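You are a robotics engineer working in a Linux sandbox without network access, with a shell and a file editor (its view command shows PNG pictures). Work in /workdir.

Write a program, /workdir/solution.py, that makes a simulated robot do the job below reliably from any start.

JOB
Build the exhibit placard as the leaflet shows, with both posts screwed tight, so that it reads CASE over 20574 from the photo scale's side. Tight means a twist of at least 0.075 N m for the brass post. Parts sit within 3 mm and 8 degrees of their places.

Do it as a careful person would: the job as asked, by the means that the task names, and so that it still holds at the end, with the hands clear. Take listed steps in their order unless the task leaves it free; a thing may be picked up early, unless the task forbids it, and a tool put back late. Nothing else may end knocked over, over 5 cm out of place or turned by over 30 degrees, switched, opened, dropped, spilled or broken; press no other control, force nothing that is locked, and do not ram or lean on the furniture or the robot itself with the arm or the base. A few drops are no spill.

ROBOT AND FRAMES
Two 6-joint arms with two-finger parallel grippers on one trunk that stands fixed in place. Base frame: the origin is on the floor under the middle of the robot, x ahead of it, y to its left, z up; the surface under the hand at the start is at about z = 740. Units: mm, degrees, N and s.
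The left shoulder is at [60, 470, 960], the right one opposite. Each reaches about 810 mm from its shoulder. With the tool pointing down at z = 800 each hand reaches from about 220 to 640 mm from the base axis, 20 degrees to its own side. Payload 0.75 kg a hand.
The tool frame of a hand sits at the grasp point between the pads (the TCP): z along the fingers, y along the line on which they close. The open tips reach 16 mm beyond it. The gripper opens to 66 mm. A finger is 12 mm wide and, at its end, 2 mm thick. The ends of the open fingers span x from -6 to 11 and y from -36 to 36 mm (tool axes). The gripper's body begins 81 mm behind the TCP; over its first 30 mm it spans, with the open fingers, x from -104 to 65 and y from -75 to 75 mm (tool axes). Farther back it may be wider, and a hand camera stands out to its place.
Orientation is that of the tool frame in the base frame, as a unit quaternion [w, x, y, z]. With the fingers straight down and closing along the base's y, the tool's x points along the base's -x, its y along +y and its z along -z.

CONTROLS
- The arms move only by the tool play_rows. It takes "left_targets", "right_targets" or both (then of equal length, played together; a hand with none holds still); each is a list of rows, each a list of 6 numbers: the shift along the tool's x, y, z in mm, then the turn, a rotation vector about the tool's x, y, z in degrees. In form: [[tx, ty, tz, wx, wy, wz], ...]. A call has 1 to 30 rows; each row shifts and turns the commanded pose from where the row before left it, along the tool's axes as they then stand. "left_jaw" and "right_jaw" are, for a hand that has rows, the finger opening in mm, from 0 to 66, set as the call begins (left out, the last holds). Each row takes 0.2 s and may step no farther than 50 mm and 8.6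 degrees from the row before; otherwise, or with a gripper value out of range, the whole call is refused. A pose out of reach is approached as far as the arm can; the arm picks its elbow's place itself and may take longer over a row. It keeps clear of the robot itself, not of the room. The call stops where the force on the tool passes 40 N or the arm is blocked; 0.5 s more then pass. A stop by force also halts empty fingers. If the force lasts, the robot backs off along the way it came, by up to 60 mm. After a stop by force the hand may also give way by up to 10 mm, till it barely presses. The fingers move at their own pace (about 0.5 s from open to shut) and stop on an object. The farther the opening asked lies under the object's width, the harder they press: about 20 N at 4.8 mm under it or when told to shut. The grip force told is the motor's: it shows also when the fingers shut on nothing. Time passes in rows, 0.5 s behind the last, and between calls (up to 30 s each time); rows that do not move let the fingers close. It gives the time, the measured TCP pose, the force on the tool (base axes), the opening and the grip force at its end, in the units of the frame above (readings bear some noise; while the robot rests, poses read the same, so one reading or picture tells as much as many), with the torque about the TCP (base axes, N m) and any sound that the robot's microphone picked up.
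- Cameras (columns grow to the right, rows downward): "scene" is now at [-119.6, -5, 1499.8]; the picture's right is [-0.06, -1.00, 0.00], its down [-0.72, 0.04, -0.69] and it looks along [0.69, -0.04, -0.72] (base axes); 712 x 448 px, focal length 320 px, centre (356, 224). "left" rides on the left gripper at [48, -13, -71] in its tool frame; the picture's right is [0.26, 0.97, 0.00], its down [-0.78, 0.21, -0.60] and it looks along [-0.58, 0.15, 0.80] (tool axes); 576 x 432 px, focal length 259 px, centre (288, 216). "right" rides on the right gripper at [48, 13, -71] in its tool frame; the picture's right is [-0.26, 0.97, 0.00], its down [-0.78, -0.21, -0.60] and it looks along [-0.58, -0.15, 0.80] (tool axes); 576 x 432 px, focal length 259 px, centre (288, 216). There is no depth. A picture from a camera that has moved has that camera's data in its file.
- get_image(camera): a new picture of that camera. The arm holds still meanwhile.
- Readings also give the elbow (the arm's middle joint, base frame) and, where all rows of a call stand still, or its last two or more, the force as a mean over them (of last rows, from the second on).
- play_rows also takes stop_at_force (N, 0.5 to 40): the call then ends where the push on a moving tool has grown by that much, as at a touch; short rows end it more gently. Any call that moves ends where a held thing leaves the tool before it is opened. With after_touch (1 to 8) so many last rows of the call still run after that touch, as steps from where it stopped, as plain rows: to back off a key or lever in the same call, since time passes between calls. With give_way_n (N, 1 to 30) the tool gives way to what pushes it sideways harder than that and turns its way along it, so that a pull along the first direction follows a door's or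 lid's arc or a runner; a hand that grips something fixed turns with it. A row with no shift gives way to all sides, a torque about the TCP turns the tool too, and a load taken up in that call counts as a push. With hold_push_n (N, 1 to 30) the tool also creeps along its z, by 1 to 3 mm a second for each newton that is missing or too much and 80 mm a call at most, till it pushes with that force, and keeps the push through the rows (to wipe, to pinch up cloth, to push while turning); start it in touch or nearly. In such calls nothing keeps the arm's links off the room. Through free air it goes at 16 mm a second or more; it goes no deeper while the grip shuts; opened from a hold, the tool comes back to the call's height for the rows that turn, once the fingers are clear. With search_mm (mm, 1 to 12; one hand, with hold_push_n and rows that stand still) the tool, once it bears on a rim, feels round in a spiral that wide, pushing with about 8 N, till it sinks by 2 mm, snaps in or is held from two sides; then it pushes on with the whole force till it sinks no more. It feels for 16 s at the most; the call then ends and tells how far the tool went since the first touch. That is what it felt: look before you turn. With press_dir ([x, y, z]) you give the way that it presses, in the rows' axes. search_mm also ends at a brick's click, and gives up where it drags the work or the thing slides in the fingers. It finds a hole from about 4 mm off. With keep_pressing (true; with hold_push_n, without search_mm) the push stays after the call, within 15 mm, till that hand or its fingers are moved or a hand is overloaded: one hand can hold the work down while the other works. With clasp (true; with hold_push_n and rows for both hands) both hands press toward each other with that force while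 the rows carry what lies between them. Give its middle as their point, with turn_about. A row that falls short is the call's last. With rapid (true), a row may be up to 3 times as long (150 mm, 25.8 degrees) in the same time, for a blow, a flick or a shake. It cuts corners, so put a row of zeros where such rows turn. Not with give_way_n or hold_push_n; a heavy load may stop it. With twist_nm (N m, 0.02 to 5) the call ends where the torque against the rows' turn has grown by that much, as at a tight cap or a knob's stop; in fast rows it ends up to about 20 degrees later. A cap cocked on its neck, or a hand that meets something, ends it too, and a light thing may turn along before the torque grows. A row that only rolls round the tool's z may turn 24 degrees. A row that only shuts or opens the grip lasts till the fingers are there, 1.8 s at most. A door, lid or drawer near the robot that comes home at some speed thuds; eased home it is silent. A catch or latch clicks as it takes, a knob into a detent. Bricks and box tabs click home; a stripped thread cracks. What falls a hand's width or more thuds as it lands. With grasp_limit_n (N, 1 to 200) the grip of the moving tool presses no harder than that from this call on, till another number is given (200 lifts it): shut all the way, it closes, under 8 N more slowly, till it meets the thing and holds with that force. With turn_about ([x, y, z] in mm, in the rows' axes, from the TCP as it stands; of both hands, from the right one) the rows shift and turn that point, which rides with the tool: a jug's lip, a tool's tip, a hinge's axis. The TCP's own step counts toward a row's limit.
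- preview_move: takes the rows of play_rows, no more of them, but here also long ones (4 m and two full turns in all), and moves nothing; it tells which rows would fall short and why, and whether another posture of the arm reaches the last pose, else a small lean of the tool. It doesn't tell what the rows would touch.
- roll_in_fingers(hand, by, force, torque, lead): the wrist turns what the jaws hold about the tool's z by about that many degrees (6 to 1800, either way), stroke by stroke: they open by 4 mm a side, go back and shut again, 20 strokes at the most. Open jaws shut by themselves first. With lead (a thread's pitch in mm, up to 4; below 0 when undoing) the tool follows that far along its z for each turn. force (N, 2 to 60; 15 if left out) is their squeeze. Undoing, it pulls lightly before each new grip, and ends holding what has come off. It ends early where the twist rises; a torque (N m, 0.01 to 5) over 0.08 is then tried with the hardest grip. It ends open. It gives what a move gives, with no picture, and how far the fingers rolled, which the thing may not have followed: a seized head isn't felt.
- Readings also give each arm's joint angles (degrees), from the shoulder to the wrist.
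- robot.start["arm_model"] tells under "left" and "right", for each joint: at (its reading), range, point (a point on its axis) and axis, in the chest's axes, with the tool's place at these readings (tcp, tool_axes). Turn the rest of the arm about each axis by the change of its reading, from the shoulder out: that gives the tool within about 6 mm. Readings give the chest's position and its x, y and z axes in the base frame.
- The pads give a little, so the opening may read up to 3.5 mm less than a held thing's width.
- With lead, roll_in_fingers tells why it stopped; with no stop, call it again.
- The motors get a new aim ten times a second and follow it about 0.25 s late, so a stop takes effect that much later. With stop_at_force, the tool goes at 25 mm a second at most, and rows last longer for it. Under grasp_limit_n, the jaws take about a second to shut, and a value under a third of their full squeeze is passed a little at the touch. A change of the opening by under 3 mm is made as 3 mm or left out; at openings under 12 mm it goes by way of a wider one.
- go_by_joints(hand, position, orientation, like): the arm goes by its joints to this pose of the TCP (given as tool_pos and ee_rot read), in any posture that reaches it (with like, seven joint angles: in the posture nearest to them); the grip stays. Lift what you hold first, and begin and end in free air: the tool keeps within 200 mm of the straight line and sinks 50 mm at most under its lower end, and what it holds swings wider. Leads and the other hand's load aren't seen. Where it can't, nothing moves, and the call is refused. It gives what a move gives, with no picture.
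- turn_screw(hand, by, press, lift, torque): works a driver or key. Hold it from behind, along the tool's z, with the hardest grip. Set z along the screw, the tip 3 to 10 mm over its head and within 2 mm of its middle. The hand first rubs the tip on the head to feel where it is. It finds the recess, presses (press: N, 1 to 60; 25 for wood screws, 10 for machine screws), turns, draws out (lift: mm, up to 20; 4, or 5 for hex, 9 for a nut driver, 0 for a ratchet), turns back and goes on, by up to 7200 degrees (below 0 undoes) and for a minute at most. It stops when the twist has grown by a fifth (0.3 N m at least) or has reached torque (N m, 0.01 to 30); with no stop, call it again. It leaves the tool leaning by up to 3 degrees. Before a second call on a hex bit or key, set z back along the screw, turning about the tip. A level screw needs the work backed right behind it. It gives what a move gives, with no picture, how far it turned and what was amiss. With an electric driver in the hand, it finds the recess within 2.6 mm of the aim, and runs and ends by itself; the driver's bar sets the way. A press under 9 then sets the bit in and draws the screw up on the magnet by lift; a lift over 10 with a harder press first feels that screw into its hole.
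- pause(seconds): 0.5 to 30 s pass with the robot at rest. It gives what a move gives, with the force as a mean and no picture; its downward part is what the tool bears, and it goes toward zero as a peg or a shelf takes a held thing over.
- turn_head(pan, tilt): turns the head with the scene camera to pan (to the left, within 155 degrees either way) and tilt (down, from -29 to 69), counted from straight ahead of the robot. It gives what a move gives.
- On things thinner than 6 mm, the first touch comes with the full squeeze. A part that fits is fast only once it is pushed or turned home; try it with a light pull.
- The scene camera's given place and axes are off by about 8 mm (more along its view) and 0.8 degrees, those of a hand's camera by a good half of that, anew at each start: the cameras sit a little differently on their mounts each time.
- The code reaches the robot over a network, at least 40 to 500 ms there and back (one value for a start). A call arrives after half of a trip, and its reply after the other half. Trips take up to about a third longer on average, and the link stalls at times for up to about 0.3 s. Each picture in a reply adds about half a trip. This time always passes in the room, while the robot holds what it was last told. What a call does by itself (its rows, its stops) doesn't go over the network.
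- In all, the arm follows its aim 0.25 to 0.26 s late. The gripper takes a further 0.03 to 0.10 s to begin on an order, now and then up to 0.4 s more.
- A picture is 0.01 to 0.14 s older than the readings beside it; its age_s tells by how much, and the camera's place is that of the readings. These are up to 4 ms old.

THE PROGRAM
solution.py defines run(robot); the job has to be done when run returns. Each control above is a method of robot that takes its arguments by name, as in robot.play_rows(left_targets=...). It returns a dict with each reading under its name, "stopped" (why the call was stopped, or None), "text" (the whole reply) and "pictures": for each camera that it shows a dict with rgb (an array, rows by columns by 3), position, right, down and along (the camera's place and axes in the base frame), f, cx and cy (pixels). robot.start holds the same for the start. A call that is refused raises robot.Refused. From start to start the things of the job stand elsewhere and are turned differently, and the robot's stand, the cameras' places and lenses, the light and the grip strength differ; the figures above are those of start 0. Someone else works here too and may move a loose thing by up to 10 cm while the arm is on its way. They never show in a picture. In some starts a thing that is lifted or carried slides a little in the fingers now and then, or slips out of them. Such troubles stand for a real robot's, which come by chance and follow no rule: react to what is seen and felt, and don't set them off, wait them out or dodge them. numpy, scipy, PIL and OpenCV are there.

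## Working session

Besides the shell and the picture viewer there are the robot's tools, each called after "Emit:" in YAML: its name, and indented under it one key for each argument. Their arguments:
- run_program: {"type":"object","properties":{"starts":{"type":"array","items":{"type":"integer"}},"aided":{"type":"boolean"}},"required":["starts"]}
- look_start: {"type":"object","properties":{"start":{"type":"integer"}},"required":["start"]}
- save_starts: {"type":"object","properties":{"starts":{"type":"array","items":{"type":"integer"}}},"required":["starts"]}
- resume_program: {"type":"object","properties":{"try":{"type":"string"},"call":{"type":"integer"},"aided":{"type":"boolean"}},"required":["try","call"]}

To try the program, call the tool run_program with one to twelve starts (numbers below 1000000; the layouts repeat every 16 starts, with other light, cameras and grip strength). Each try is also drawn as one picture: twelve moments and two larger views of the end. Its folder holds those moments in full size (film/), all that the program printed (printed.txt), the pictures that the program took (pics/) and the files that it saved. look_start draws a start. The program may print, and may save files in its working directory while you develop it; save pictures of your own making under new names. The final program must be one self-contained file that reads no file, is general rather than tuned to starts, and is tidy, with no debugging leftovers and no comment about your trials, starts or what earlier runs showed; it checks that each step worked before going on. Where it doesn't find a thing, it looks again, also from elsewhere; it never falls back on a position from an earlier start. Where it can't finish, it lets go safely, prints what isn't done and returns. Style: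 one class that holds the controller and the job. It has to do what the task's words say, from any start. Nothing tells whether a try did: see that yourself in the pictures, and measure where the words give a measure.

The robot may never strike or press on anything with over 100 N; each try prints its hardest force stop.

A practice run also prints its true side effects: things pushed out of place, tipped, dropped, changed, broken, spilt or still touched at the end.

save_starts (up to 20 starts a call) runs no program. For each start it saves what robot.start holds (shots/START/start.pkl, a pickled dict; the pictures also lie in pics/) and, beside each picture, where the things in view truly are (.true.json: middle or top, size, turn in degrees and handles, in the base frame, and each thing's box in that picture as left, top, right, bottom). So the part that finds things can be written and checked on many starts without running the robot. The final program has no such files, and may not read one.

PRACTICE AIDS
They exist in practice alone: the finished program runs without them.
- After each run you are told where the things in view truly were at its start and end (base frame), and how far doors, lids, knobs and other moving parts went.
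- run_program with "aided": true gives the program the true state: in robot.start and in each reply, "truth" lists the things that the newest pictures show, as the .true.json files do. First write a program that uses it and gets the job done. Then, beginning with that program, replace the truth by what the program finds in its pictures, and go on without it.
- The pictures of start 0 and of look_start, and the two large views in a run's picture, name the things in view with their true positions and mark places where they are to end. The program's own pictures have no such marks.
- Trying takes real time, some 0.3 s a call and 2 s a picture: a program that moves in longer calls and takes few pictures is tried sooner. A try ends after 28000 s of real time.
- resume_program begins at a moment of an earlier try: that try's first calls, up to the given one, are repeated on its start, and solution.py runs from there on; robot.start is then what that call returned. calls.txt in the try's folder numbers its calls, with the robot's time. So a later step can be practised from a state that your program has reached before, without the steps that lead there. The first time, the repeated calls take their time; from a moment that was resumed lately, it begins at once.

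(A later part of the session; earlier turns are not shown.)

Emit:
run_program:
  starts: [76,77,78,79,80,81,83,84,87,88,89,90]
  aided: true

```text
start 76: the program ran to its end; ended at 1822 s after 883 calls; force stops 0; side effects: none; picture: runs/026_start76/film.png
truly, at the start (base frame, mm): placard base middle [438.0, -40.0, 754.0], turned -89.0 degrees; number tile middle [584.0, 238.0, 765.0], turned -61.0 degrees; number tile middle [432.0, 467.0, 765.0], turned -14.0 degrees; number tile middle [334.0, 225.0, 765.0], turned -41.0 degrees; number tile middle [279.0, 98.0, 765.0], turned -164.0 degrees; number tile middle [327.0, 310.0, 765.0], turned 175.0 degrees; letter tile middle [530.0, 395.0, 765.0], turned -72.0 degrees; letter tile middle [274.0, 285.0, 765.0], turned -80.0 degrees; letter tile middle [327.0, 350.0, 765.0], turned -16.0 degrees; letter tile middle [449.0, 417.0, 765.0], turned -157.0 degrees; letter rail middle [341.0, -33.0, 749.0], turned -89.0 degrees; title bar middle [559.0, -68.0, 758.0], turned -82.0 degrees; photo scale middle [323.0, -327.0, 748.0], turned -65.0 degrees; brass post middle [454.0, -302.0, 812.0], turned -91.0 degrees; brass post middle [453.0, -362.0, 812.0], turned -91.0 degrees; tile block middle [450.0, 265.0, 748.0], turned -90.0 degrees
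truly, at the end (base frame, mm): placard base middle [437.0, -40.0, 754.0], turned -89.0 degrees; number tile middle [456.0, 57.0, 777.0], turned -89.0 degrees; number tile middle [457.0, 7.0, 777.0], turned -89.0 degrees; number tile middle [457.0, -41.0, 777.0], turned -89.0 degrees; number tile middle [458.0, -88.0, 777.0], turned -89.0 degrees; number tile middle [459.0, -135.0, 777.0], turned -89.0 degrees; letter tile middle [458.0, 32.0, 837.0], turned -89.0 degrees; letter tile middle [458.0, -16.0, 837.0], turned -88.0 degrees; letter tile middle [459.0, -63.0, 837.0], turned -89.0 degrees; letter tile middle [460.0, -111.0, 837.0], turned -89.0 degrees; letter rail middle [458.0, -39.0, 815.0], turned 91.0 degrees; title bar middle [458.0, -39.0, 884.0], turned -89.0 degrees; photo scale middle [409.0, -41.0, 772.0], turned -89.0 degrees; brass post middle [455.0, 98.0, 822.0], turned 171.0 degrees; brass post middle [460.0, -178.0, 822.0], turned -108.0 degrees; powder jar middle [365.0, -605.0, 763.0], turned -90.0 degrees
Setback: the rail is not where it was.
The placard is built.

start 77: the program ran to its end; ended at 1867 s after 970 calls; force stops 0; side effects: none; picture: runs/026_start77/film.png
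truly, at the start (base frame, mm): placard base middle [432.0, -36.0, 754.0], turned -87.0 degrees; number tile middle [493.0, 415.0, 765.0], turned -131.0 degrees; number tile middle [279.0, -41.0, 765.0], turned -93.0 degrees; number tile middle [587.0, 154.0, 765.0], turned -148.0 degrees; number tile middle [657.0, 250.0, 765.0], turned 18.0 degrees; number tile middle [331.0, 354.0, 765.0], turned -5.0 degrees; letter tile middle [639.0, 368.0, 765.0], turned 82.0 degrees; letter tile middle [286.0, 196.0, 765.0], turned 114.0 degrees; letter tile middle [285.0, 272.0, 765.0], turned -59.0 degrees; letter tile middle [645.0, 178.0, 765.0], turned -118.0 degrees; letter rail middle [340.0, -30.0, 749.0], turned -90.0 degrees; title bar middle [585.0, -59.0, 758.0], turned -94.0 degrees; photo scale middle [328.0, -306.0, 748.0], turned -126.0 degrees; brass post middle [557.0, -271.0, 812.0], turned -98.0 degrees; brass post middle [549.0, -330.0, 812.0], turned -98.0 degrees; tile block middle [450.0, 265.0, 748.0], turned -90.0 degrees
truly, at the end (base frame, mm): placard base middle [431.0, -35.0, 754.0], turned -87.0 degrees; number tile middle [446.0, 61.0, 777.0], turned -87.0 degrees; number tile middle [449.0, 14.0, 777.0], turned -87.0 degrees; number tile middle [451.0, -34.0, 777.0], turned -86.0 degrees; number tile middle [455.0, -83.0, 777.0], turned -86.0 degrees; number tile middle [457.0, -129.0, 777.0], turned -87.0 degrees; letter tile middle [448.0, 38.0, 837.0], turned -87.0 degrees; letter tile middle [451.0, -10.0, 837.0], turned -87.0 degrees; letter tile middle [453.0, -57.0, 837.0], turned -87.0 degrees; letter tile middle [456.0, -105.0, 837.0], turned -87.0 degrees; letter rail middle [451.0, -34.0, 815.0], turned -87.0 degrees;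 title bar middle [451.0, -34.0, 884.0], turned -86.0 degrees; photo scale middle [402.0, -38.0, 772.0], turned -87.0 degrees; brass post middle [443.0, 104.0, 822.0], turned -142.0 degrees; brass post middle [459.0, -172.0, 822.0], turned -108.0 degrees; powder jar middle [365.0, -605.0, 763.0], turned -90.0 degrees
Setback: the scale is not where it was.
The placard is built.

start 78: the program ran to its end; ended at 1923 s after 1053 calls; force stops 0; side effects: none; picture: runs/026_start78/film.png
truly, at the start (base frame, mm): placard base middle [429.0, -71.0, 754.0], turned -91.0 degrees; number tile middle [592.0, 212.0, 765.0], turned -111.0 degrees; number tile middle [476.0, 355.0, 765.0], turned -27.0 degrees; number tile middle [605.0, 57.0, 765.0], turned -10.0 degrees; number tile middle [235.0, 223.0, 765.0], turned -163.0 degrees; number tile middle [611.0, -94.0, 765.0], turned 104.0 degrees; letter tile middle [244.0, 264.0, 765.0], turned 0.0 degrees; letter tile middle [573.0, 263.0, 765.0], turned -179.0 degrees; letter tile middle [395.0, 344.0, 765.0], turned -99.0 degrees; letter tile middle [510.0, 185.0, 765.0], turned -16.0 degrees; letter rail middle [261.0, -108.0, 749.0], turned -76.0 degrees; title bar middle [521.0, -77.0, 758.0], turned -88.0 degrees; photo scale middle [339.0, -406.0, 748.0], turned 89.0 degrees; brass post middle [477.0, -328.0, 812.0], turned -87.0 degrees; brass post middle [480.0, -388.0, 812.0], turned -87.0 degrees; tile block middle [400.0, 215.0, 748.0], turned -90.0 degrees
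truly, at the end (base frame, mm): placard base middle [429.0, -71.0, 754.0], turned -91.0 degrees; number tile middle [452.0, 25.0, 777.0], turned -91.0 degrees; number tile middle [450.0, -23.0, 777.0], turned -91.0 degrees; number tile middle [450.0, -72.0, 777.0], turned -91.0 degrees; number tile middle [449.0, -119.0, 777.0], turned -91.0 degrees; number tile middle [447.0, -166.0, 777.0], turned -91.0 degrees; letter tile middle [452.0, 3.0, 837.0], turned -91.0 degrees; letter tile middle [450.0, -46.0, 837.0], turned -92.0 degrees; letter tile middle [449.0, -93.0, 837.0], turned -91.0 degrees; letter tile middle [448.0, -143.0, 837.0], turned -91.0 degrees; letter rail middle [450.0, -70.0, 815.0], turned -91.0 degrees; title bar middle [449.0, -70.0, 884.0], turned -91.0 degrees; photo scale middle [400.0, -71.0, 772.0], turned 88.0 degrees; brass post middle [452.0, 67.0, 822.0], turned -169.0 degrees; brass post middle [446.0, -209.0, 822.0], turned -87.0 degrees; swab carton middle [345.0, 590.0, 750.0], turned -6.0 degrees
The placard is built.

start 79: the program ran to its end; ended at 1900 s after 976 calls; force stops 0; side effects: none; picture: runs/026_start79/film.png
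truly, at the start (base frame, mm): placard base middle [459.0, -105.0, 754.0], turned -95.0 degrees; number tile middle [529.0, 93.0, 765.0], turned 23.0 degrees; number tile middle [330.0, 250.0, 765.0], turned -163.0 degrees; number tile middle [473.0, 359.0, 765.0], turned -118.0 degrees; number tile middle [294.0, 157.0, 765.0], turned -121.0 degrees; number tile middle [512.0, 157.0, 772.0], turned -90.0 degrees; letter tile middle [376.0, 418.0, 765.0], turned 74.0 degrees; letter tile middle [263.0, 230.0, 765.0], turned 88.0 degrees; letter tile middle [683.0, 209.0, 765.0], turned -167.0 degrees; letter tile middle [571.0, 337.0, 765.0], turned -7.0 degrees; letter rail middle [339.0, -91.0, 749.0], turned -84.0 degrees; title bar middle [582.0, -96.0, 758.0], turned 91.0 degrees; photo scale middle [377.0, -441.0, 748.0], turned -3.0 degrees; brass post middle [527.0, -317.0, 812.0], turned -102.0 degrees; brass post middle [515.0, -375.0, 812.0], turned -102.0 degrees; tile block middle [450.0, 215.0, 748.0], turned -90.0 degrees
truly, at the end (base frame, mm): placard base middle [459.0, -104.0, 754.0], turned -95.0 degrees; number tile middle [487.0, -9.0, 777.0], turned -95.0 degrees; number tile middle [483.0, -58.0, 777.0], turned -95.0 degrees; number tile middle [479.0, -105.0, 777.0], turned -95.0 degrees; number tile middle [475.0, -153.0, 777.0], turned -95.0 degrees; number tile middle [472.0, -201.0, 777.0], turned -94.0 degrees; letter tile middle [486.0, -34.0, 837.0], turned -95.0 degrees; letter tile middle [481.0, -82.0, 837.0], turned -95.0 degrees; letter tile middle [479.0, -129.0, 837.0], turned -95.0 degrees; letter tile middle [474.0, -177.0, 837.0], turned -94.0 degrees; letter rail middle [480.0, -106.0, 815.0], turned -95.0 degrees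; title bar middle [479.0, -105.0, 884.0], turned 85.0 degrees; photo scale middle [430.0, -102.0, 772.0], turned 85.0 degrees; brass post middle [490.0, 32.0, 822.0], turned -136.0 degrees; brass post middle [468.0, -243.0, 822.0], turned 132.0 degrees; swab carton middle [395.0, 590.0, 750.0], turned -6.0 degrees
The placard is built.

start 80: the program ran to its end; ended at 1684 s after 904 calls; force stops 0; side effects: none; picture: runs/026_start80/film.png
truly, at the start (base frame, mm): placard base middle [445.0, -22.0, 754.0], turned -96.0 degrees; number tile middle [310.0, 300.0, 765.0], turned 176.0 degrees; number tile middle [594.0, 287.0, 765.0], turned -42.0 degrees; number tile middle [314.0, 466.0, 765.0], turned 105.0 degrees; number tile middle [318.0, 374.0, 765.0], turned -73.0 degrees; number tile middle [330.0, 169.0, 765.0], turned -6.0 degrees; letter tile middle [443.0, 495.0, 765.0], turned 0.0 degrees; letter tile middle [634.0, 401.0, 765.0], turned 60.0 degrees; letter tile middle [659.0, 241.0, 765.0], turned 106.0 degrees; letter tile middle [632.0, 195.0, 765.0], turned -178.0 degrees; letter rail middle [303.0, -11.0, 749.0], turned -103.0 degrees; title bar middle [580.0, -52.0, 758.0], turned -94.0 degrees; photo scale middle [366.0, -392.0, 748.0], turned 109.0 degrees; brass post middle [495.0, -272.0, 812.0], turned -105.0 degrees; brass post middle [479.0, -330.0, 812.0], turned -105.0 degrees; tile block middle [450.0, 315.0, 748.0], turned -90.0 degrees
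truly, at the end (base frame, mm): placard base middle [445.0, -22.0, 754.0], turned -96.0 degrees; number tile middle [477.0, 71.0, 777.0], turned -96.0 degrees; number tile middle [471.0, 23.0, 777.0], turned -97.0 degrees; number tile middle [466.0, -24.0, 777.0], turned -96.0 degrees; number tile middle [460.0, -72.0, 777.0], turned -96.0 degrees; number tile middle [454.0, -119.0, 777.0], turned -96.0 degrees; letter tile middle [473.0, 46.0, 837.0], turned -96.0 degrees; letter tile middle [468.0, -2.0, 837.0], turned -96.0 degrees; letter tile middle [463.0, -49.0, 837.0], turned -96.0 degrees; letter tile middle [457.0, -96.0, 837.0], turned -96.0 degrees; letter rail middle [465.0, -25.0, 815.0], turned -96.0 degrees; title bar middle [465.0, -24.0, 884.0], turned -97.0 degrees; photo scale middle [417.0, -18.0, 772.0], turned 83.0 degrees; brass post middle [481.0, 113.0, 822.0], turned -163.0 degrees; brass post middle [450.0, -162.0, 822.0], turned -113.0 degrees; powder jar middle [365.0, -555.0, 763.0], turned -90.0 degrees
Setback: the number is not where it was.
The placard is built.

start 81: the program ran to its end; ended at 1618 s after 831 calls; force stops 0; side effects: none; picture: runs/026_start81/film.png
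truly, at the start (base frame, mm): placard base middle [474.0, 52.0, 754.0], turned -87.0 degrees; number tile middle [308.0, 534.0, 765.0], turned -62.0 degrees; number tile middle [304.0, 402.0, 765.0], turned -69.0 degrees; number tile middle [604.0, 355.0, 765.0], turned 58.0 degrees; number tile middle [307.0, 465.0, 765.0], turned -175.0 degrees; number tile middle [632.0, 12.0, 765.0], turned -100.0 degrees; letter tile middle [613.0, 213.0, 765.0], turned 16.0 degrees; letter tile middle [310.0, 305.0, 765.0], turned 106.0 degrees; letter tile middle [617.0, 273.0, 765.0], turned 8.0 degrees; letter tile middle [290.0, 261.0, 765.0], turned -5.0 degrees; letter rail middle [322.0, 23.0, 749.0], turned -95.0 degrees; title bar middle [565.0, 70.0, 758.0], turned -90.0 degrees; photo scale middle [424.0, -232.0, 748.0], turned -81.0 degrees; brass post middle [634.0, -183.0, 812.0], turned -92.0 degrees; brass post middle [632.0, -243.0, 812.0], turned -92.0 degrees; tile block middle [450.0, 365.0, 748.0], turned -90.0 degrees
truly, at the end (base frame, mm): placard base middle [478.0, 52.0, 754.0], turned -85.0 degrees; number tile middle [490.0, 150.0, 777.0], turned -86.0 degrees; number tile middle [495.0, 102.0, 777.0], turned -85.0 degrees; number tile middle [498.0, 53.0, 777.0], turned -86.0 degrees; number tile middle [502.0, 5.0, 777.0], turned -85.0 degrees; number tile middle [506.0, -43.0, 777.0], turned -85.0 degrees; letter tile middle [493.0, 125.0, 837.0], turned -85.0 degrees; letter tile middle [497.0, 76.0, 837.0], turned -85.0 degrees; letter tile middle [500.0, 29.0, 837.0], turned -85.0 degrees; letter tile middle [505.0, -19.0, 837.0], turned -85.0 degrees; letter rail middle [499.0, 53.0, 815.0], turned -85.0 degrees; title bar middle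 [498.0, 53.0, 884.0], turned -85.0 degrees; photo scale middle [449.0, 50.0, 772.0], turned -85.0 degrees; brass post middle [487.0, 191.0, 822.0], turned 4.0 degrees; brass post middle [509.0, -84.0, 822.0], turned -102.0 degrees; powder jar middle [365.0, -505.0, 763.0], turned -90.0 degrees
The placard is built.

start 83: the program ran to its end; ended at 1786 s after 911 calls; force stops 0; side effects: none; picture: runs/026_start83/film.png
truly, at the start (base frame, mm): placard base middle [439.0, -28.0, 754.0], turned -89.0 degrees; number tile middle [305.0, 178.0, 765.0], turned -119.0 degrees; number tile middle [397.0, 407.0, 765.0], turned -119.0 degrees; number tile middle [636.0, -131.0, 765.0], turned -71.0 degrees; number tile middle [671.0, 202.0, 765.0], turned 141.0 degrees; number tile middle [633.0, 85.0, 765.0], turned 160.0 degrees; letter tile middle [534.0, -103.0, 765.0], turned 107.0 degrees; letter tile middle [318.0, 333.0, 765.0], turned -24.0 degrees; letter tile middle [589.0, 288.0, 765.0], turned 141.0 degrees; letter tile middle [579.0, 211.0, 765.0], turned 158.0 degrees; letter rail middle [310.0, -50.0, 749.0], turned -104.0 degrees; title bar middle [581.0, -40.0, 758.0], turned 89.0 degrees; photo scale middle [462.0, -386.0, 748.0], turned 109.0 degrees; brass post middle [602.0, -285.0, 812.0], turned -64.0 degrees; brass post middle [628.0, -339.0, 812.0], turned -64.0 degrees; post block middle [617.0, -313.0, 758.0], turned -64.0 degrees
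truly, at the end (base frame, mm): placard base middle [438.0, -28.0, 754.0], turned -90.0 degrees; number tile middle [457.0, 69.0, 777.0], turned -90.0 degrees; number tile middle [458.0, 20.0, 777.0], turned -90.0 degrees; number tile middle [458.0, -27.0, 777.0], turned -90.0 degrees; number tile middle [459.0, -75.0, 777.0], turned -90.0 degrees; number tile middle [459.0, -123.0, 777.0], turned -90.0 degrees; letter tile middle [458.0, 45.0, 837.0], turned -90.0 degrees; letter tile middle [458.0, -3.0, 837.0], turned -90.0 degrees; letter tile middle [459.0, -50.0, 837.0], turned -90.0 degrees; letter tile middle [458.0, -98.0, 837.0], turned -90.0 degrees; letter rail middle [458.0, -26.0, 815.0], turned -90.0 degrees; title bar middle [458.0, -27.0, 884.0], turned 91.0 degrees; photo scale middle [409.0, -29.0, 772.0], turned 90.0 degrees; brass post middle [457.0, 111.0, 822.0], turned 2.0 degrees; brass post middle [459.0, -165.0, 822.0], turned -54.0 degrees; powder jar middle [365.0, -605.0, 763.0], turned -90.0 degrees
truly, parts that move: brown mailer right inner wall turns from 90 (shut) to 0 (open) degrees: -0 at the start, -0 to -0 on the way, -0 at the end
The placard is built.

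start 84: the program ran to its end; ended at 2177 s after 1257 calls; force stops 0; side effects: none; picture: runs/026_start84/film.png
truly, at the start (base frame, mm): placard base middle [527.0, 56.0, 754.0], turned -92.0 degrees; number tile middle [566.0, 374.0, 765.0], turned -155.0 degrees; number tile middle [387.0, 80.0, 765.0], turned 60.0 degrees; number tile middle [419.0, 145.0, 765.0], turned -34.0 degrees; number tile middle [429.0, 195.0, 765.0], turned -47.0 degrees; number tile middle [560.0, 281.0, 765.0], turned -160.0 degrees; letter tile middle [320.0, 317.0, 765.0], turned -134.0 degrees; letter tile middle [499.0, 530.0, 765.0], turned 13.0 degrees; letter tile middle [306.0, 376.0, 765.0], turned -66.0 degrees; letter tile middle [706.0, 328.0, 765.0], turned -62.0 degrees; letter rail middle [337.0, 47.0, 749.0], turned -89.0 degrees; title bar middle [631.0, 130.0, 758.0], turned -90.0 degrees; photo scale middle [317.0, -236.0, 748.0], turned -73.0 degrees; brass post middle [468.0, -231.0, 812.0], turned -84.0 degrees; brass post middle [474.0, -291.0, 812.0], turned -84.0 degrees; tile block middle [450.0, 365.0, 748.0], turned -90.0 degrees
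truly, at the end (base frame, mm): placard base middle [528.0, 55.0, 754.0], turned -92.0 degrees; number tile middle [552.0, 149.0, 777.0], turned -92.0 degrees; number tile middle [550.0, 102.0, 777.0], turned -92.0 degrees; number tile middle [548.0, 54.0, 777.0], turned -92.0 degrees; number tile middle [546.0, 5.0, 777.0], turned -92.0 degrees; number tile middle [544.0, -41.0, 777.0], turned -92.0 degrees; letter tile middle [552.0, 126.0, 837.0], turned -92.0 degrees; letter tile middle [550.0, 78.0, 837.0], turned -92.0 degrees; letter tile middle [548.0, 30.0, 837.0], turned -92.0 degrees; letter tile middle [547.0, -17.0, 837.0], turned -92.0 degrees; letter rail middle [549.0, 54.0, 815.0], turned -92.0 degrees; title bar middle [548.0, 53.0, 884.0], turned -92.0 degrees; photo scale middle [499.0, 55.0, 772.0], turned -92.0 degrees; brass post middle [553.0, 192.0, 822.0], turned -125.0 degrees; brass post middle [542.0, -84.0, 822.0], turned -148.0 degrees; powder jar middle [365.0, -505.0, 763.0], turned -90.0 degrees
Setback: the base is not where it was.
The placard is built.

start 87: the program ran to its end; ended at 1523 s after 849 calls; force stops 0; side effects: none; picture: runs/026_start87/film.png
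truly, at the start (base frame, mm): placard base middle [448.0, -9.0, 754.0], turned -94.0 degrees; number tile middle [298.0, 254.0, 765.0], turned -172.0 degrees; number tile middle [596.0, 232.0, 765.0], turned 149.0 degrees; number tile middle [629.0, 370.0, 765.0], turned -73.0 degrees; number tile middle [300.0, 351.0, 765.0], turned -132.0 degrees; number tile middle [618.0, 148.0, 765.0], turned 159.0 degrees; letter tile middle [499.0, 416.0, 765.0], turned 36.0 degrees; letter tile middle [572.0, 293.0, 765.0], turned -49.0 degrees; letter tile middle [297.0, 192.0, 765.0], turned 167.0 degrees; letter tile middle [628.0, 65.0, 765.0], turned 83.0 degrees; letter rail middle [292.0, -18.0, 749.0], turned -99.0 degrees; title bar middle [559.0, -10.0, 758.0], turned -91.0 degrees; photo scale middle [323.0, -325.0, 748.0], turned 120.0 degrees; brass post middle [445.0, -335.0, 812.0], turned -57.0 degrees; brass post middle [478.0, -385.0, 812.0], turned -57.0 degrees; tile block middle [450.0, 265.0, 748.0], turned -90.0 degrees
truly, at the end (base frame, mm): placard base middle [448.0, -9.0, 754.0], turned -94.0 degrees; number tile middle [475.0, 85.0, 777.0], turned -94.0 degrees; number tile middle [472.0, 38.0, 777.0], turned -94.0 degrees; number tile middle [468.0, -11.0, 777.0], turned -94.0 degrees; number tile middle [465.0, -59.0, 777.0], turned -94.0 degrees; number tile middle [462.0, -106.0, 777.0], turned -94.0 degrees; letter tile middle [474.0, 62.0, 837.0], turned -94.0 degrees; letter tile middle [471.0, 13.0, 837.0], turned -93.0 degrees; letter tile middle [467.0, -33.0, 837.0], turned -94.0 degrees; letter tile middle [464.0, -82.0, 837.0], turned -94.0 degrees; letter rail middle [469.0, -10.0, 815.0], turned -94.0 degrees; title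 bar middle [467.0, -10.0, 884.0], turned -94.0 degrees; photo scale middle [419.0, -8.0, 772.0], turned 86.0 degrees; brass post middle [477.0, 127.0, 822.0], turned 87.0 degrees; brass post middle [458.0, -148.0, 822.0], turned -86.0 degrees; powder jar middle [365.0, -605.0, 763.0], turned -90.0 degrees
The placard is built.

start 88: the program ran to its end; ended at 1571 s after 815 calls; force stops 0; side effects: none; picture: runs/026_start88/film.png
truly, at the start (base frame, mm): placard base middle [418.0, 63.0, 754.0], turned -81.0 degrees; number tile middle [318.0, 456.0, 765.0], turned 128.0 degrees; number tile middle [563.0, 141.0, 765.0], turned -23.0 degrees; number tile middle [591.0, 332.0, 765.0], turned -155.0 degrees; number tile middle [291.0, 268.0, 765.0], turned -101.0 degrees; number tile middle [320.0, 330.0, 765.0], turned -92.0 degrees; letter tile middle [671.0, 406.0, 765.0], turned 177.0 degrees; letter tile middle [580.0, 387.0, 765.0], turned -139.0 degrees; letter tile middle [497.0, 501.0, 765.0], turned 24.0 degrees; letter tile middle [613.0, 216.0, 765.0], turned -177.0 degrees; letter rail middle [290.0, -44.0, 749.0], turned -92.0 degrees; title bar middle [613.0, -69.0, 758.0], turned -88.0 degrees; photo scale middle [401.0, -314.0, 748.0], turned -84.0 degrees; brass post middle [502.0, -220.0, 812.0], turned -100.0 degrees; brass post middle [492.0, -280.0, 812.0], turned -100.0 degrees; post block middle [499.0, -252.0, 758.0], turned -100.0 degrees
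truly, at the end (base frame, mm): placard base middle [418.0, 63.0, 754.0], turned -81.0 degrees; number tile middle [424.0, 160.0, 777.0], turned -81.0 degrees; number tile middle [431.0, 113.0, 777.0], turned -81.0 degrees; number tile middle [438.0, 65.0, 777.0], turned -81.0 degrees; number tile middle [445.0, 18.0, 777.0], turned -82.0 degrees; number tile middle [453.0, -29.0, 777.0], turned -81.0 degrees; letter tile middle [427.0, 136.0, 837.0], turned -81.0 degrees; letter tile middle [435.0, 89.0, 837.0], turned -81.0 degrees; letter tile middle [442.0, 41.0, 837.0], turned -81.0 degrees; letter tile middle [450.0, -6.0, 837.0], turned -81.0 degrees; letter rail middle [438.0, 65.0, 815.0], turned -81.0 degrees; title bar middle [438.0, 67.0, 884.0], turned -81.0 degrees; photo scale middle [390.0, 59.0, 772.0], turned -81.0 degrees; brass post middle [416.0, 202.0, 822.0], turned -143.0 degrees; brass post middle [459.0, -71.0, 822.0], turned -113.0 degrees; powder jar middle [365.0, -505.0, 763.0], turned -90.0 degrees
Setback: the rail is not where it was.
Setback: the title is not where it was.
The placard is built.

start 89: the program ran to its end; ended at 1786 s after 927 calls; force stops 0; side effects: none; picture: runs/026_start89/film.png
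truly, at the start (base frame, mm): placard base middle [459.0, -39.0, 754.0], turned -89.0 degrees; number tile middle [588.0, 369.0, 765.0], turned -116.0 degrees; number tile middle [388.0, 207.0, 772.0], turned -90.0 degrees; number tile middle [638.0, 301.0, 765.0], turned -43.0 degrees; number tile middle [331.0, 163.0, 765.0], turned -158.0 degrees; number tile middle [567.0, 179.0, 765.0], turned -15.0 degrees; letter tile middle [443.0, 440.0, 765.0], turned -96.0 degrees; letter tile middle [318.0, 334.0, 765.0], turned -158.0 degrees; letter tile middle [300.0, 94.0, 765.0], turned 156.0 degrees; letter tile middle [315.0, 245.0, 765.0], turned 159.0 degrees; letter rail middle [306.0, -120.0, 749.0], turned -79.0 degrees; title bar middle [615.0, -53.0, 758.0], turned 88.0 degrees; photo scale middle [398.0, -326.0, 748.0], turned -83.0 degrees; brass post middle [569.0, -314.0, 812.0], turned -57.0 degrees; brass post middle [601.0, -364.0, 812.0], turned -57.0 degrees; tile block middle [450.0, 265.0, 748.0], turned -90.0 degrees
truly, at the end (base frame, mm): placard base middle [460.0, -39.0, 754.0], turned -89.0 degrees; number tile middle [478.0, 58.0, 777.0], turned -89.0 degrees; number tile middle [478.0, 9.0, 777.0], turned -89.0 degrees; number tile middle [480.0, -38.0, 777.0], turned -88.0 degrees; number tile middle [481.0, -85.0, 777.0], turned -89.0 degrees; number tile middle [482.0, -134.0, 777.0], turned -89.0 degrees; letter tile middle [480.0, 33.0, 837.0], turned -89.0 degrees; letter tile middle [481.0, -14.0, 837.0], turned -89.0 degrees; letter tile middle [482.0, -63.0, 837.0], turned -89.0 degrees; letter tile middle [483.0, -110.0, 837.0], turned -89.0 degrees; letter rail middle [481.0, -39.0, 815.0], turned -89.0 degrees;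 title bar middle [479.0, -38.0, 884.0], turned -89.0 degrees; photo scale middle [430.0, -39.0, 772.0], turned -89.0 degrees; brass post middle [477.0, 100.0, 822.0], turned 19.0 degrees; brass post middle [482.0, -176.0, 822.0], turned -62.0 degrees; powder jar middle [365.0, -605.0, 763.0], turned -90.0 degrees
Setback: the number is not where it was.
Setback: the title is not where it was.
The placard is built.

start 90: the program ran to its end; ended at 2034 s after 1022 calls; force stops 0; side effects: none; picture: runs/026_start90/film.png
truly, at the start (base frame, mm): placard base middle [496.0, 85.0, 754.0], turned -88.0 degrees; number tile middle [354.0, 235.0, 765.0], turned -158.0 degrees; number tile middle [638.0, 422.0, 765.0], turned 15.0 degrees; number tile middle [305.0, 417.0, 765.0], turned -33.0 degrees; number tile middle [577.0, 322.0, 765.0], turned -38.0 degrees; number tile middle [578.0, 441.0, 765.0], turned 105.0 degrees; letter tile middle [294.0, 243.0, 765.0], turned 153.0 degrees; letter tile middle [633.0, 327.0, 765.0], turned -98.0 degrees; letter tile middle [628.0, 234.0, 765.0], turned -21.0 degrees; letter tile middle [608.0, 79.0, 765.0], turned 81.0 degrees; letter rail middle [374.0, -3.0, 749.0], turned -92.0 degrees; title bar middle [637.0, -137.0, 758.0], turned -86.0 degrees; photo scale middle [400.0, -270.0, 748.0], turned -135.0 degrees; brass post middle [530.0, -144.0, 812.0], turned -86.0 degrees; brass post middle [535.0, -204.0, 812.0], turned -86.0 degrees; post block middle [534.0, -176.0, 758.0], turned -86.0 degrees
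truly, at the end (base frame, mm): placard base middle [495.0, 85.0, 754.0], turned -89.0 degrees; number tile middle [513.0, 181.0, 777.0], turned -89.0 degrees; number tile middle [514.0, 133.0, 777.0], turned -89.0 degrees; number tile middle [515.0, 85.0, 777.0], turned -89.0 degrees; number tile middle [516.0, 36.0, 777.0], turned -89.0 degrees; number tile middle [517.0, -12.0, 777.0], turned -89.0 degrees; letter tile middle [515.0, 156.0, 837.0], turned -89.0 degrees; letter tile middle [516.0, 108.0, 837.0], turned -89.0 degrees; letter tile middle [516.0, 60.0, 837.0], turned -89.0 degrees; letter tile middle [516.0, 12.0, 837.0], turned -89.0 degrees; letter rail middle [515.0, 84.0, 815.0], turned -89.0 degrees; title bar middle [515.0, 84.0, 884.0], turned -89.0 degrees; photo scale middle [466.0, 83.0, 772.0], turned 91.0 degrees; brass post middle [512.0, 223.0, 822.0], turned -1.0 degrees; brass post middle [517.0, -53.0, 822.0], turned -119.0 degrees; powder jar middle [365.0, -505.0, 763.0], turned -90.0 degrees
The placard is built.
```

```bash
cd /workdir && for r in runs/026_*; do echo "== $r"; grep -E "PRINT|HOOK|>> drag|>> coax|SCREWED|PECK title" $r/notes.txt | cut -c1-150; done
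```

```text
== runs/026_start76
22 HOOK 0.85 11
201 SCREWED 1690.0 0.210
336 SCREWED 1650.0 0.090
568 PRINT Setback: the rail is not where it was.
843 >> coax [-0.15  0.31 -0.25  0.42 -0.03  0.35]
843 PECK title -0.2 aim [0. 0.] hover [ 0.97 -2.31 23.8 ] seen [-0.15  0.31 -0.25  0.42 -0.03  0.35] F [ 0.6 -0.3  7.3]
883 PRINT The placard is built.
== runs/026_start77
22 HOOK 0.85 11
289 SCREWED 1722.0 0.100
432 SCREWED 1650.0 0.100
887 >> coax [-2.04 -1.51 14.61 -0.1   2.21  0.65]
901 PECK title -0.0 aim [0. 0.] hover [ 0.09 -1.97 25.5 ] seen [-1.19  0.29 -0.1   0.2  -0.03  0.28] F [-2.  -3.6  6.4]
910 PRINT Setback: the scale is not where it was.
970 PRINT The placard is built.
== runs/026_start78
22 HOOK -0.85 11
295 SCREWED 1750.0 0.100
439 SCREWED 1690.0 0.120
985 >> coax [ 0.11 -1.85 14.51  0.36 -2.04 -0.53]
999 PECK title -1.1 aim [0. 0.] hover [-0.25 -2.11 23.04] seen [-1.35  1.51 -1.4   0.64 -0.14 -0.44] F [ 0.2 -2.3  7.1]
1053 PRINT The placard is built.
== runs/026_start79
22 HOOK 0 11
185 SCREWED 1440.0 0.150
408 SCREWED 1458.0 0.170
930 >> coax [-0.38  0.88 -0.62  0.56  0.19  0.07]
930 PECK title -0.2 aim [0. 0.] hover [-1.78  1.21 27.11] seen [-0.38  0.88 -0.62  0.56  0.19  0.07] F [-5.1 -5.5  5.6]
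976 PRINT The placard is built.
== runs/026_start80
22 HOOK 0 11
186 SCREWED 1448.0 0.110
331 SCREWED 1688.0 0.130
448 PRINT Setback: the number is not where it was.
859 >> coax [-0.37  0.99 -0.98 -0.09  0.17 -0.24]
859 PECK title -0.6 aim [0. 0.] hover [-0.34  0.22 25.45] seen [-0.37  0.99 -0.98 -0.09  0.17 -0.24] F [0.1 0.4 7.9]
904 PRINT The placard is built.
== runs/026_start81
22 HOOK 0 11
246 SCREWED 1690.0 0.220
419 SCREWED 1432.0 0.090
776 >> coax [-1.24 -0.22 12.76  0.27  1.9  -0.16]
785 PECK title -0.1 aim [0. 0.] hover [ 0.02 -0.09 26.45] seen [ 0.7   1.08 -0.5   0.47 -0.17  0.06] F [-9.1  8.2  3.8]
831 PRINT The placard is built.
== runs/026_start83
22 HOOK 0.85 11
211 SCREWED 1650.0 0.130
359 SCREWED 1650.0 0.250
860 >> coax [-0.55  0.14 15.29  0.53  0.81  0.43]
869 PECK title 0.3 aim [0. 0.] hover [-0.06 -0.86 27.18] seen [-0.51  1.23 -0.11  0.48  0.17  0.45] F [-0.4 -2.   5.9]
911 PRINT The placard is built.
== runs/026_start84
22 HOOK 0 11
387 SCREWED 1490.0 0.170
569 SCREWED 1650.0 0.090
765 PRINT Setback: the base is not where it was.
799 PRINT Setback: the base is not where it was.
1200 >> coax [-1.2   1.88 -0.79  0.67 -0.13 -0.14]
1200 PECK title -0.5 aim [0. 0.] hover [-0.02  0.27 25.24] seen [-1.2   1.88 -0.79  0.67 -0.13 -0.14] F [-1.6  3.3  7.2]
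1257 PRINT The placard is built.
== runs/026_start87
22 HOOK 0 11
226 SCREWED 1456.0 0.150
369 SCREWED 1448.0 0.100
805 >> coax [-0.68  0.93 -1.23  0.22 -0.01 -0.24]
805 PECK title -1.2 aim [0. 0.] hover [ 0.06 -0.03 26.04] seen [-0.68  0.93 -1.23  0.22 -0.01 -0.24] F [ 2.4 -1.   8.4]
849 PRINT The placard is built.
== runs/026_start88
22 HOOK 0 11
198 SCREWED 1432.0 0.090
332 SCREWED 1432.0 0.100
507 PRINT Setback: the rail is not where it was.
712 PRINT Setback: the title is not where it was.
756 PECK title 18.5 aim [0. 0.] hover [-0.76 -0.21 26.61] seen [-0.71  1.39 18.09  0.13  0.18  0.29] F [ 0.5 -0.2  3.6]
775 >> coax [-0.59  0.83 -1.33  0.19  0.43  0.19]
775 PECK title -0.3 aim [ 0.35 -0.7 ] hover [ 0.76 -0.86 25.55] seen [-0.59  0.83 -1.33  0.19  0.43  0.19] F [ 0.7 -3.1  7.8]
815 PRINT The placard is built.
== runs/026_start89
22 HOOK 0.85 11
59 >> drag title left [  4. 160.   0.] askew 20
211 SCREWED 1432.0 0.210
341 SCREWED 1432.0 0.220
482 PRINT Setback: the number is not where it was.
818 PRINT Setback: the title is not where it was.
883 >> coax [ 0.16  0.81 -0.79  0.46  0.08  0.34]
883 PECK title -0.6 aim [0. 0.] hover [ 0.23 -2.26 25.82] seen [ 0.16  0.81 -0.79  0.46  0.08  0.34] F [ 0.4 -0.8  9.3]
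927 PRINT The placard is built.
== runs/026_start90
22 HOOK 0 11
343 SCREWED 1736.0 0.110
571 SCREWED 1490.0 0.140
976 >> coax [ 0.66  0.96 -0.54  0.34 -0.17  0.07]
976 PECK title -0.1 aim [0. 0.] hover [ 0.29 -0.09 25.06] seen [ 0.66  0.96 -0.54  0.34 -0.17  0.07] F [1.  0.9 7.6]
1022 PRINT The placard is built.
```

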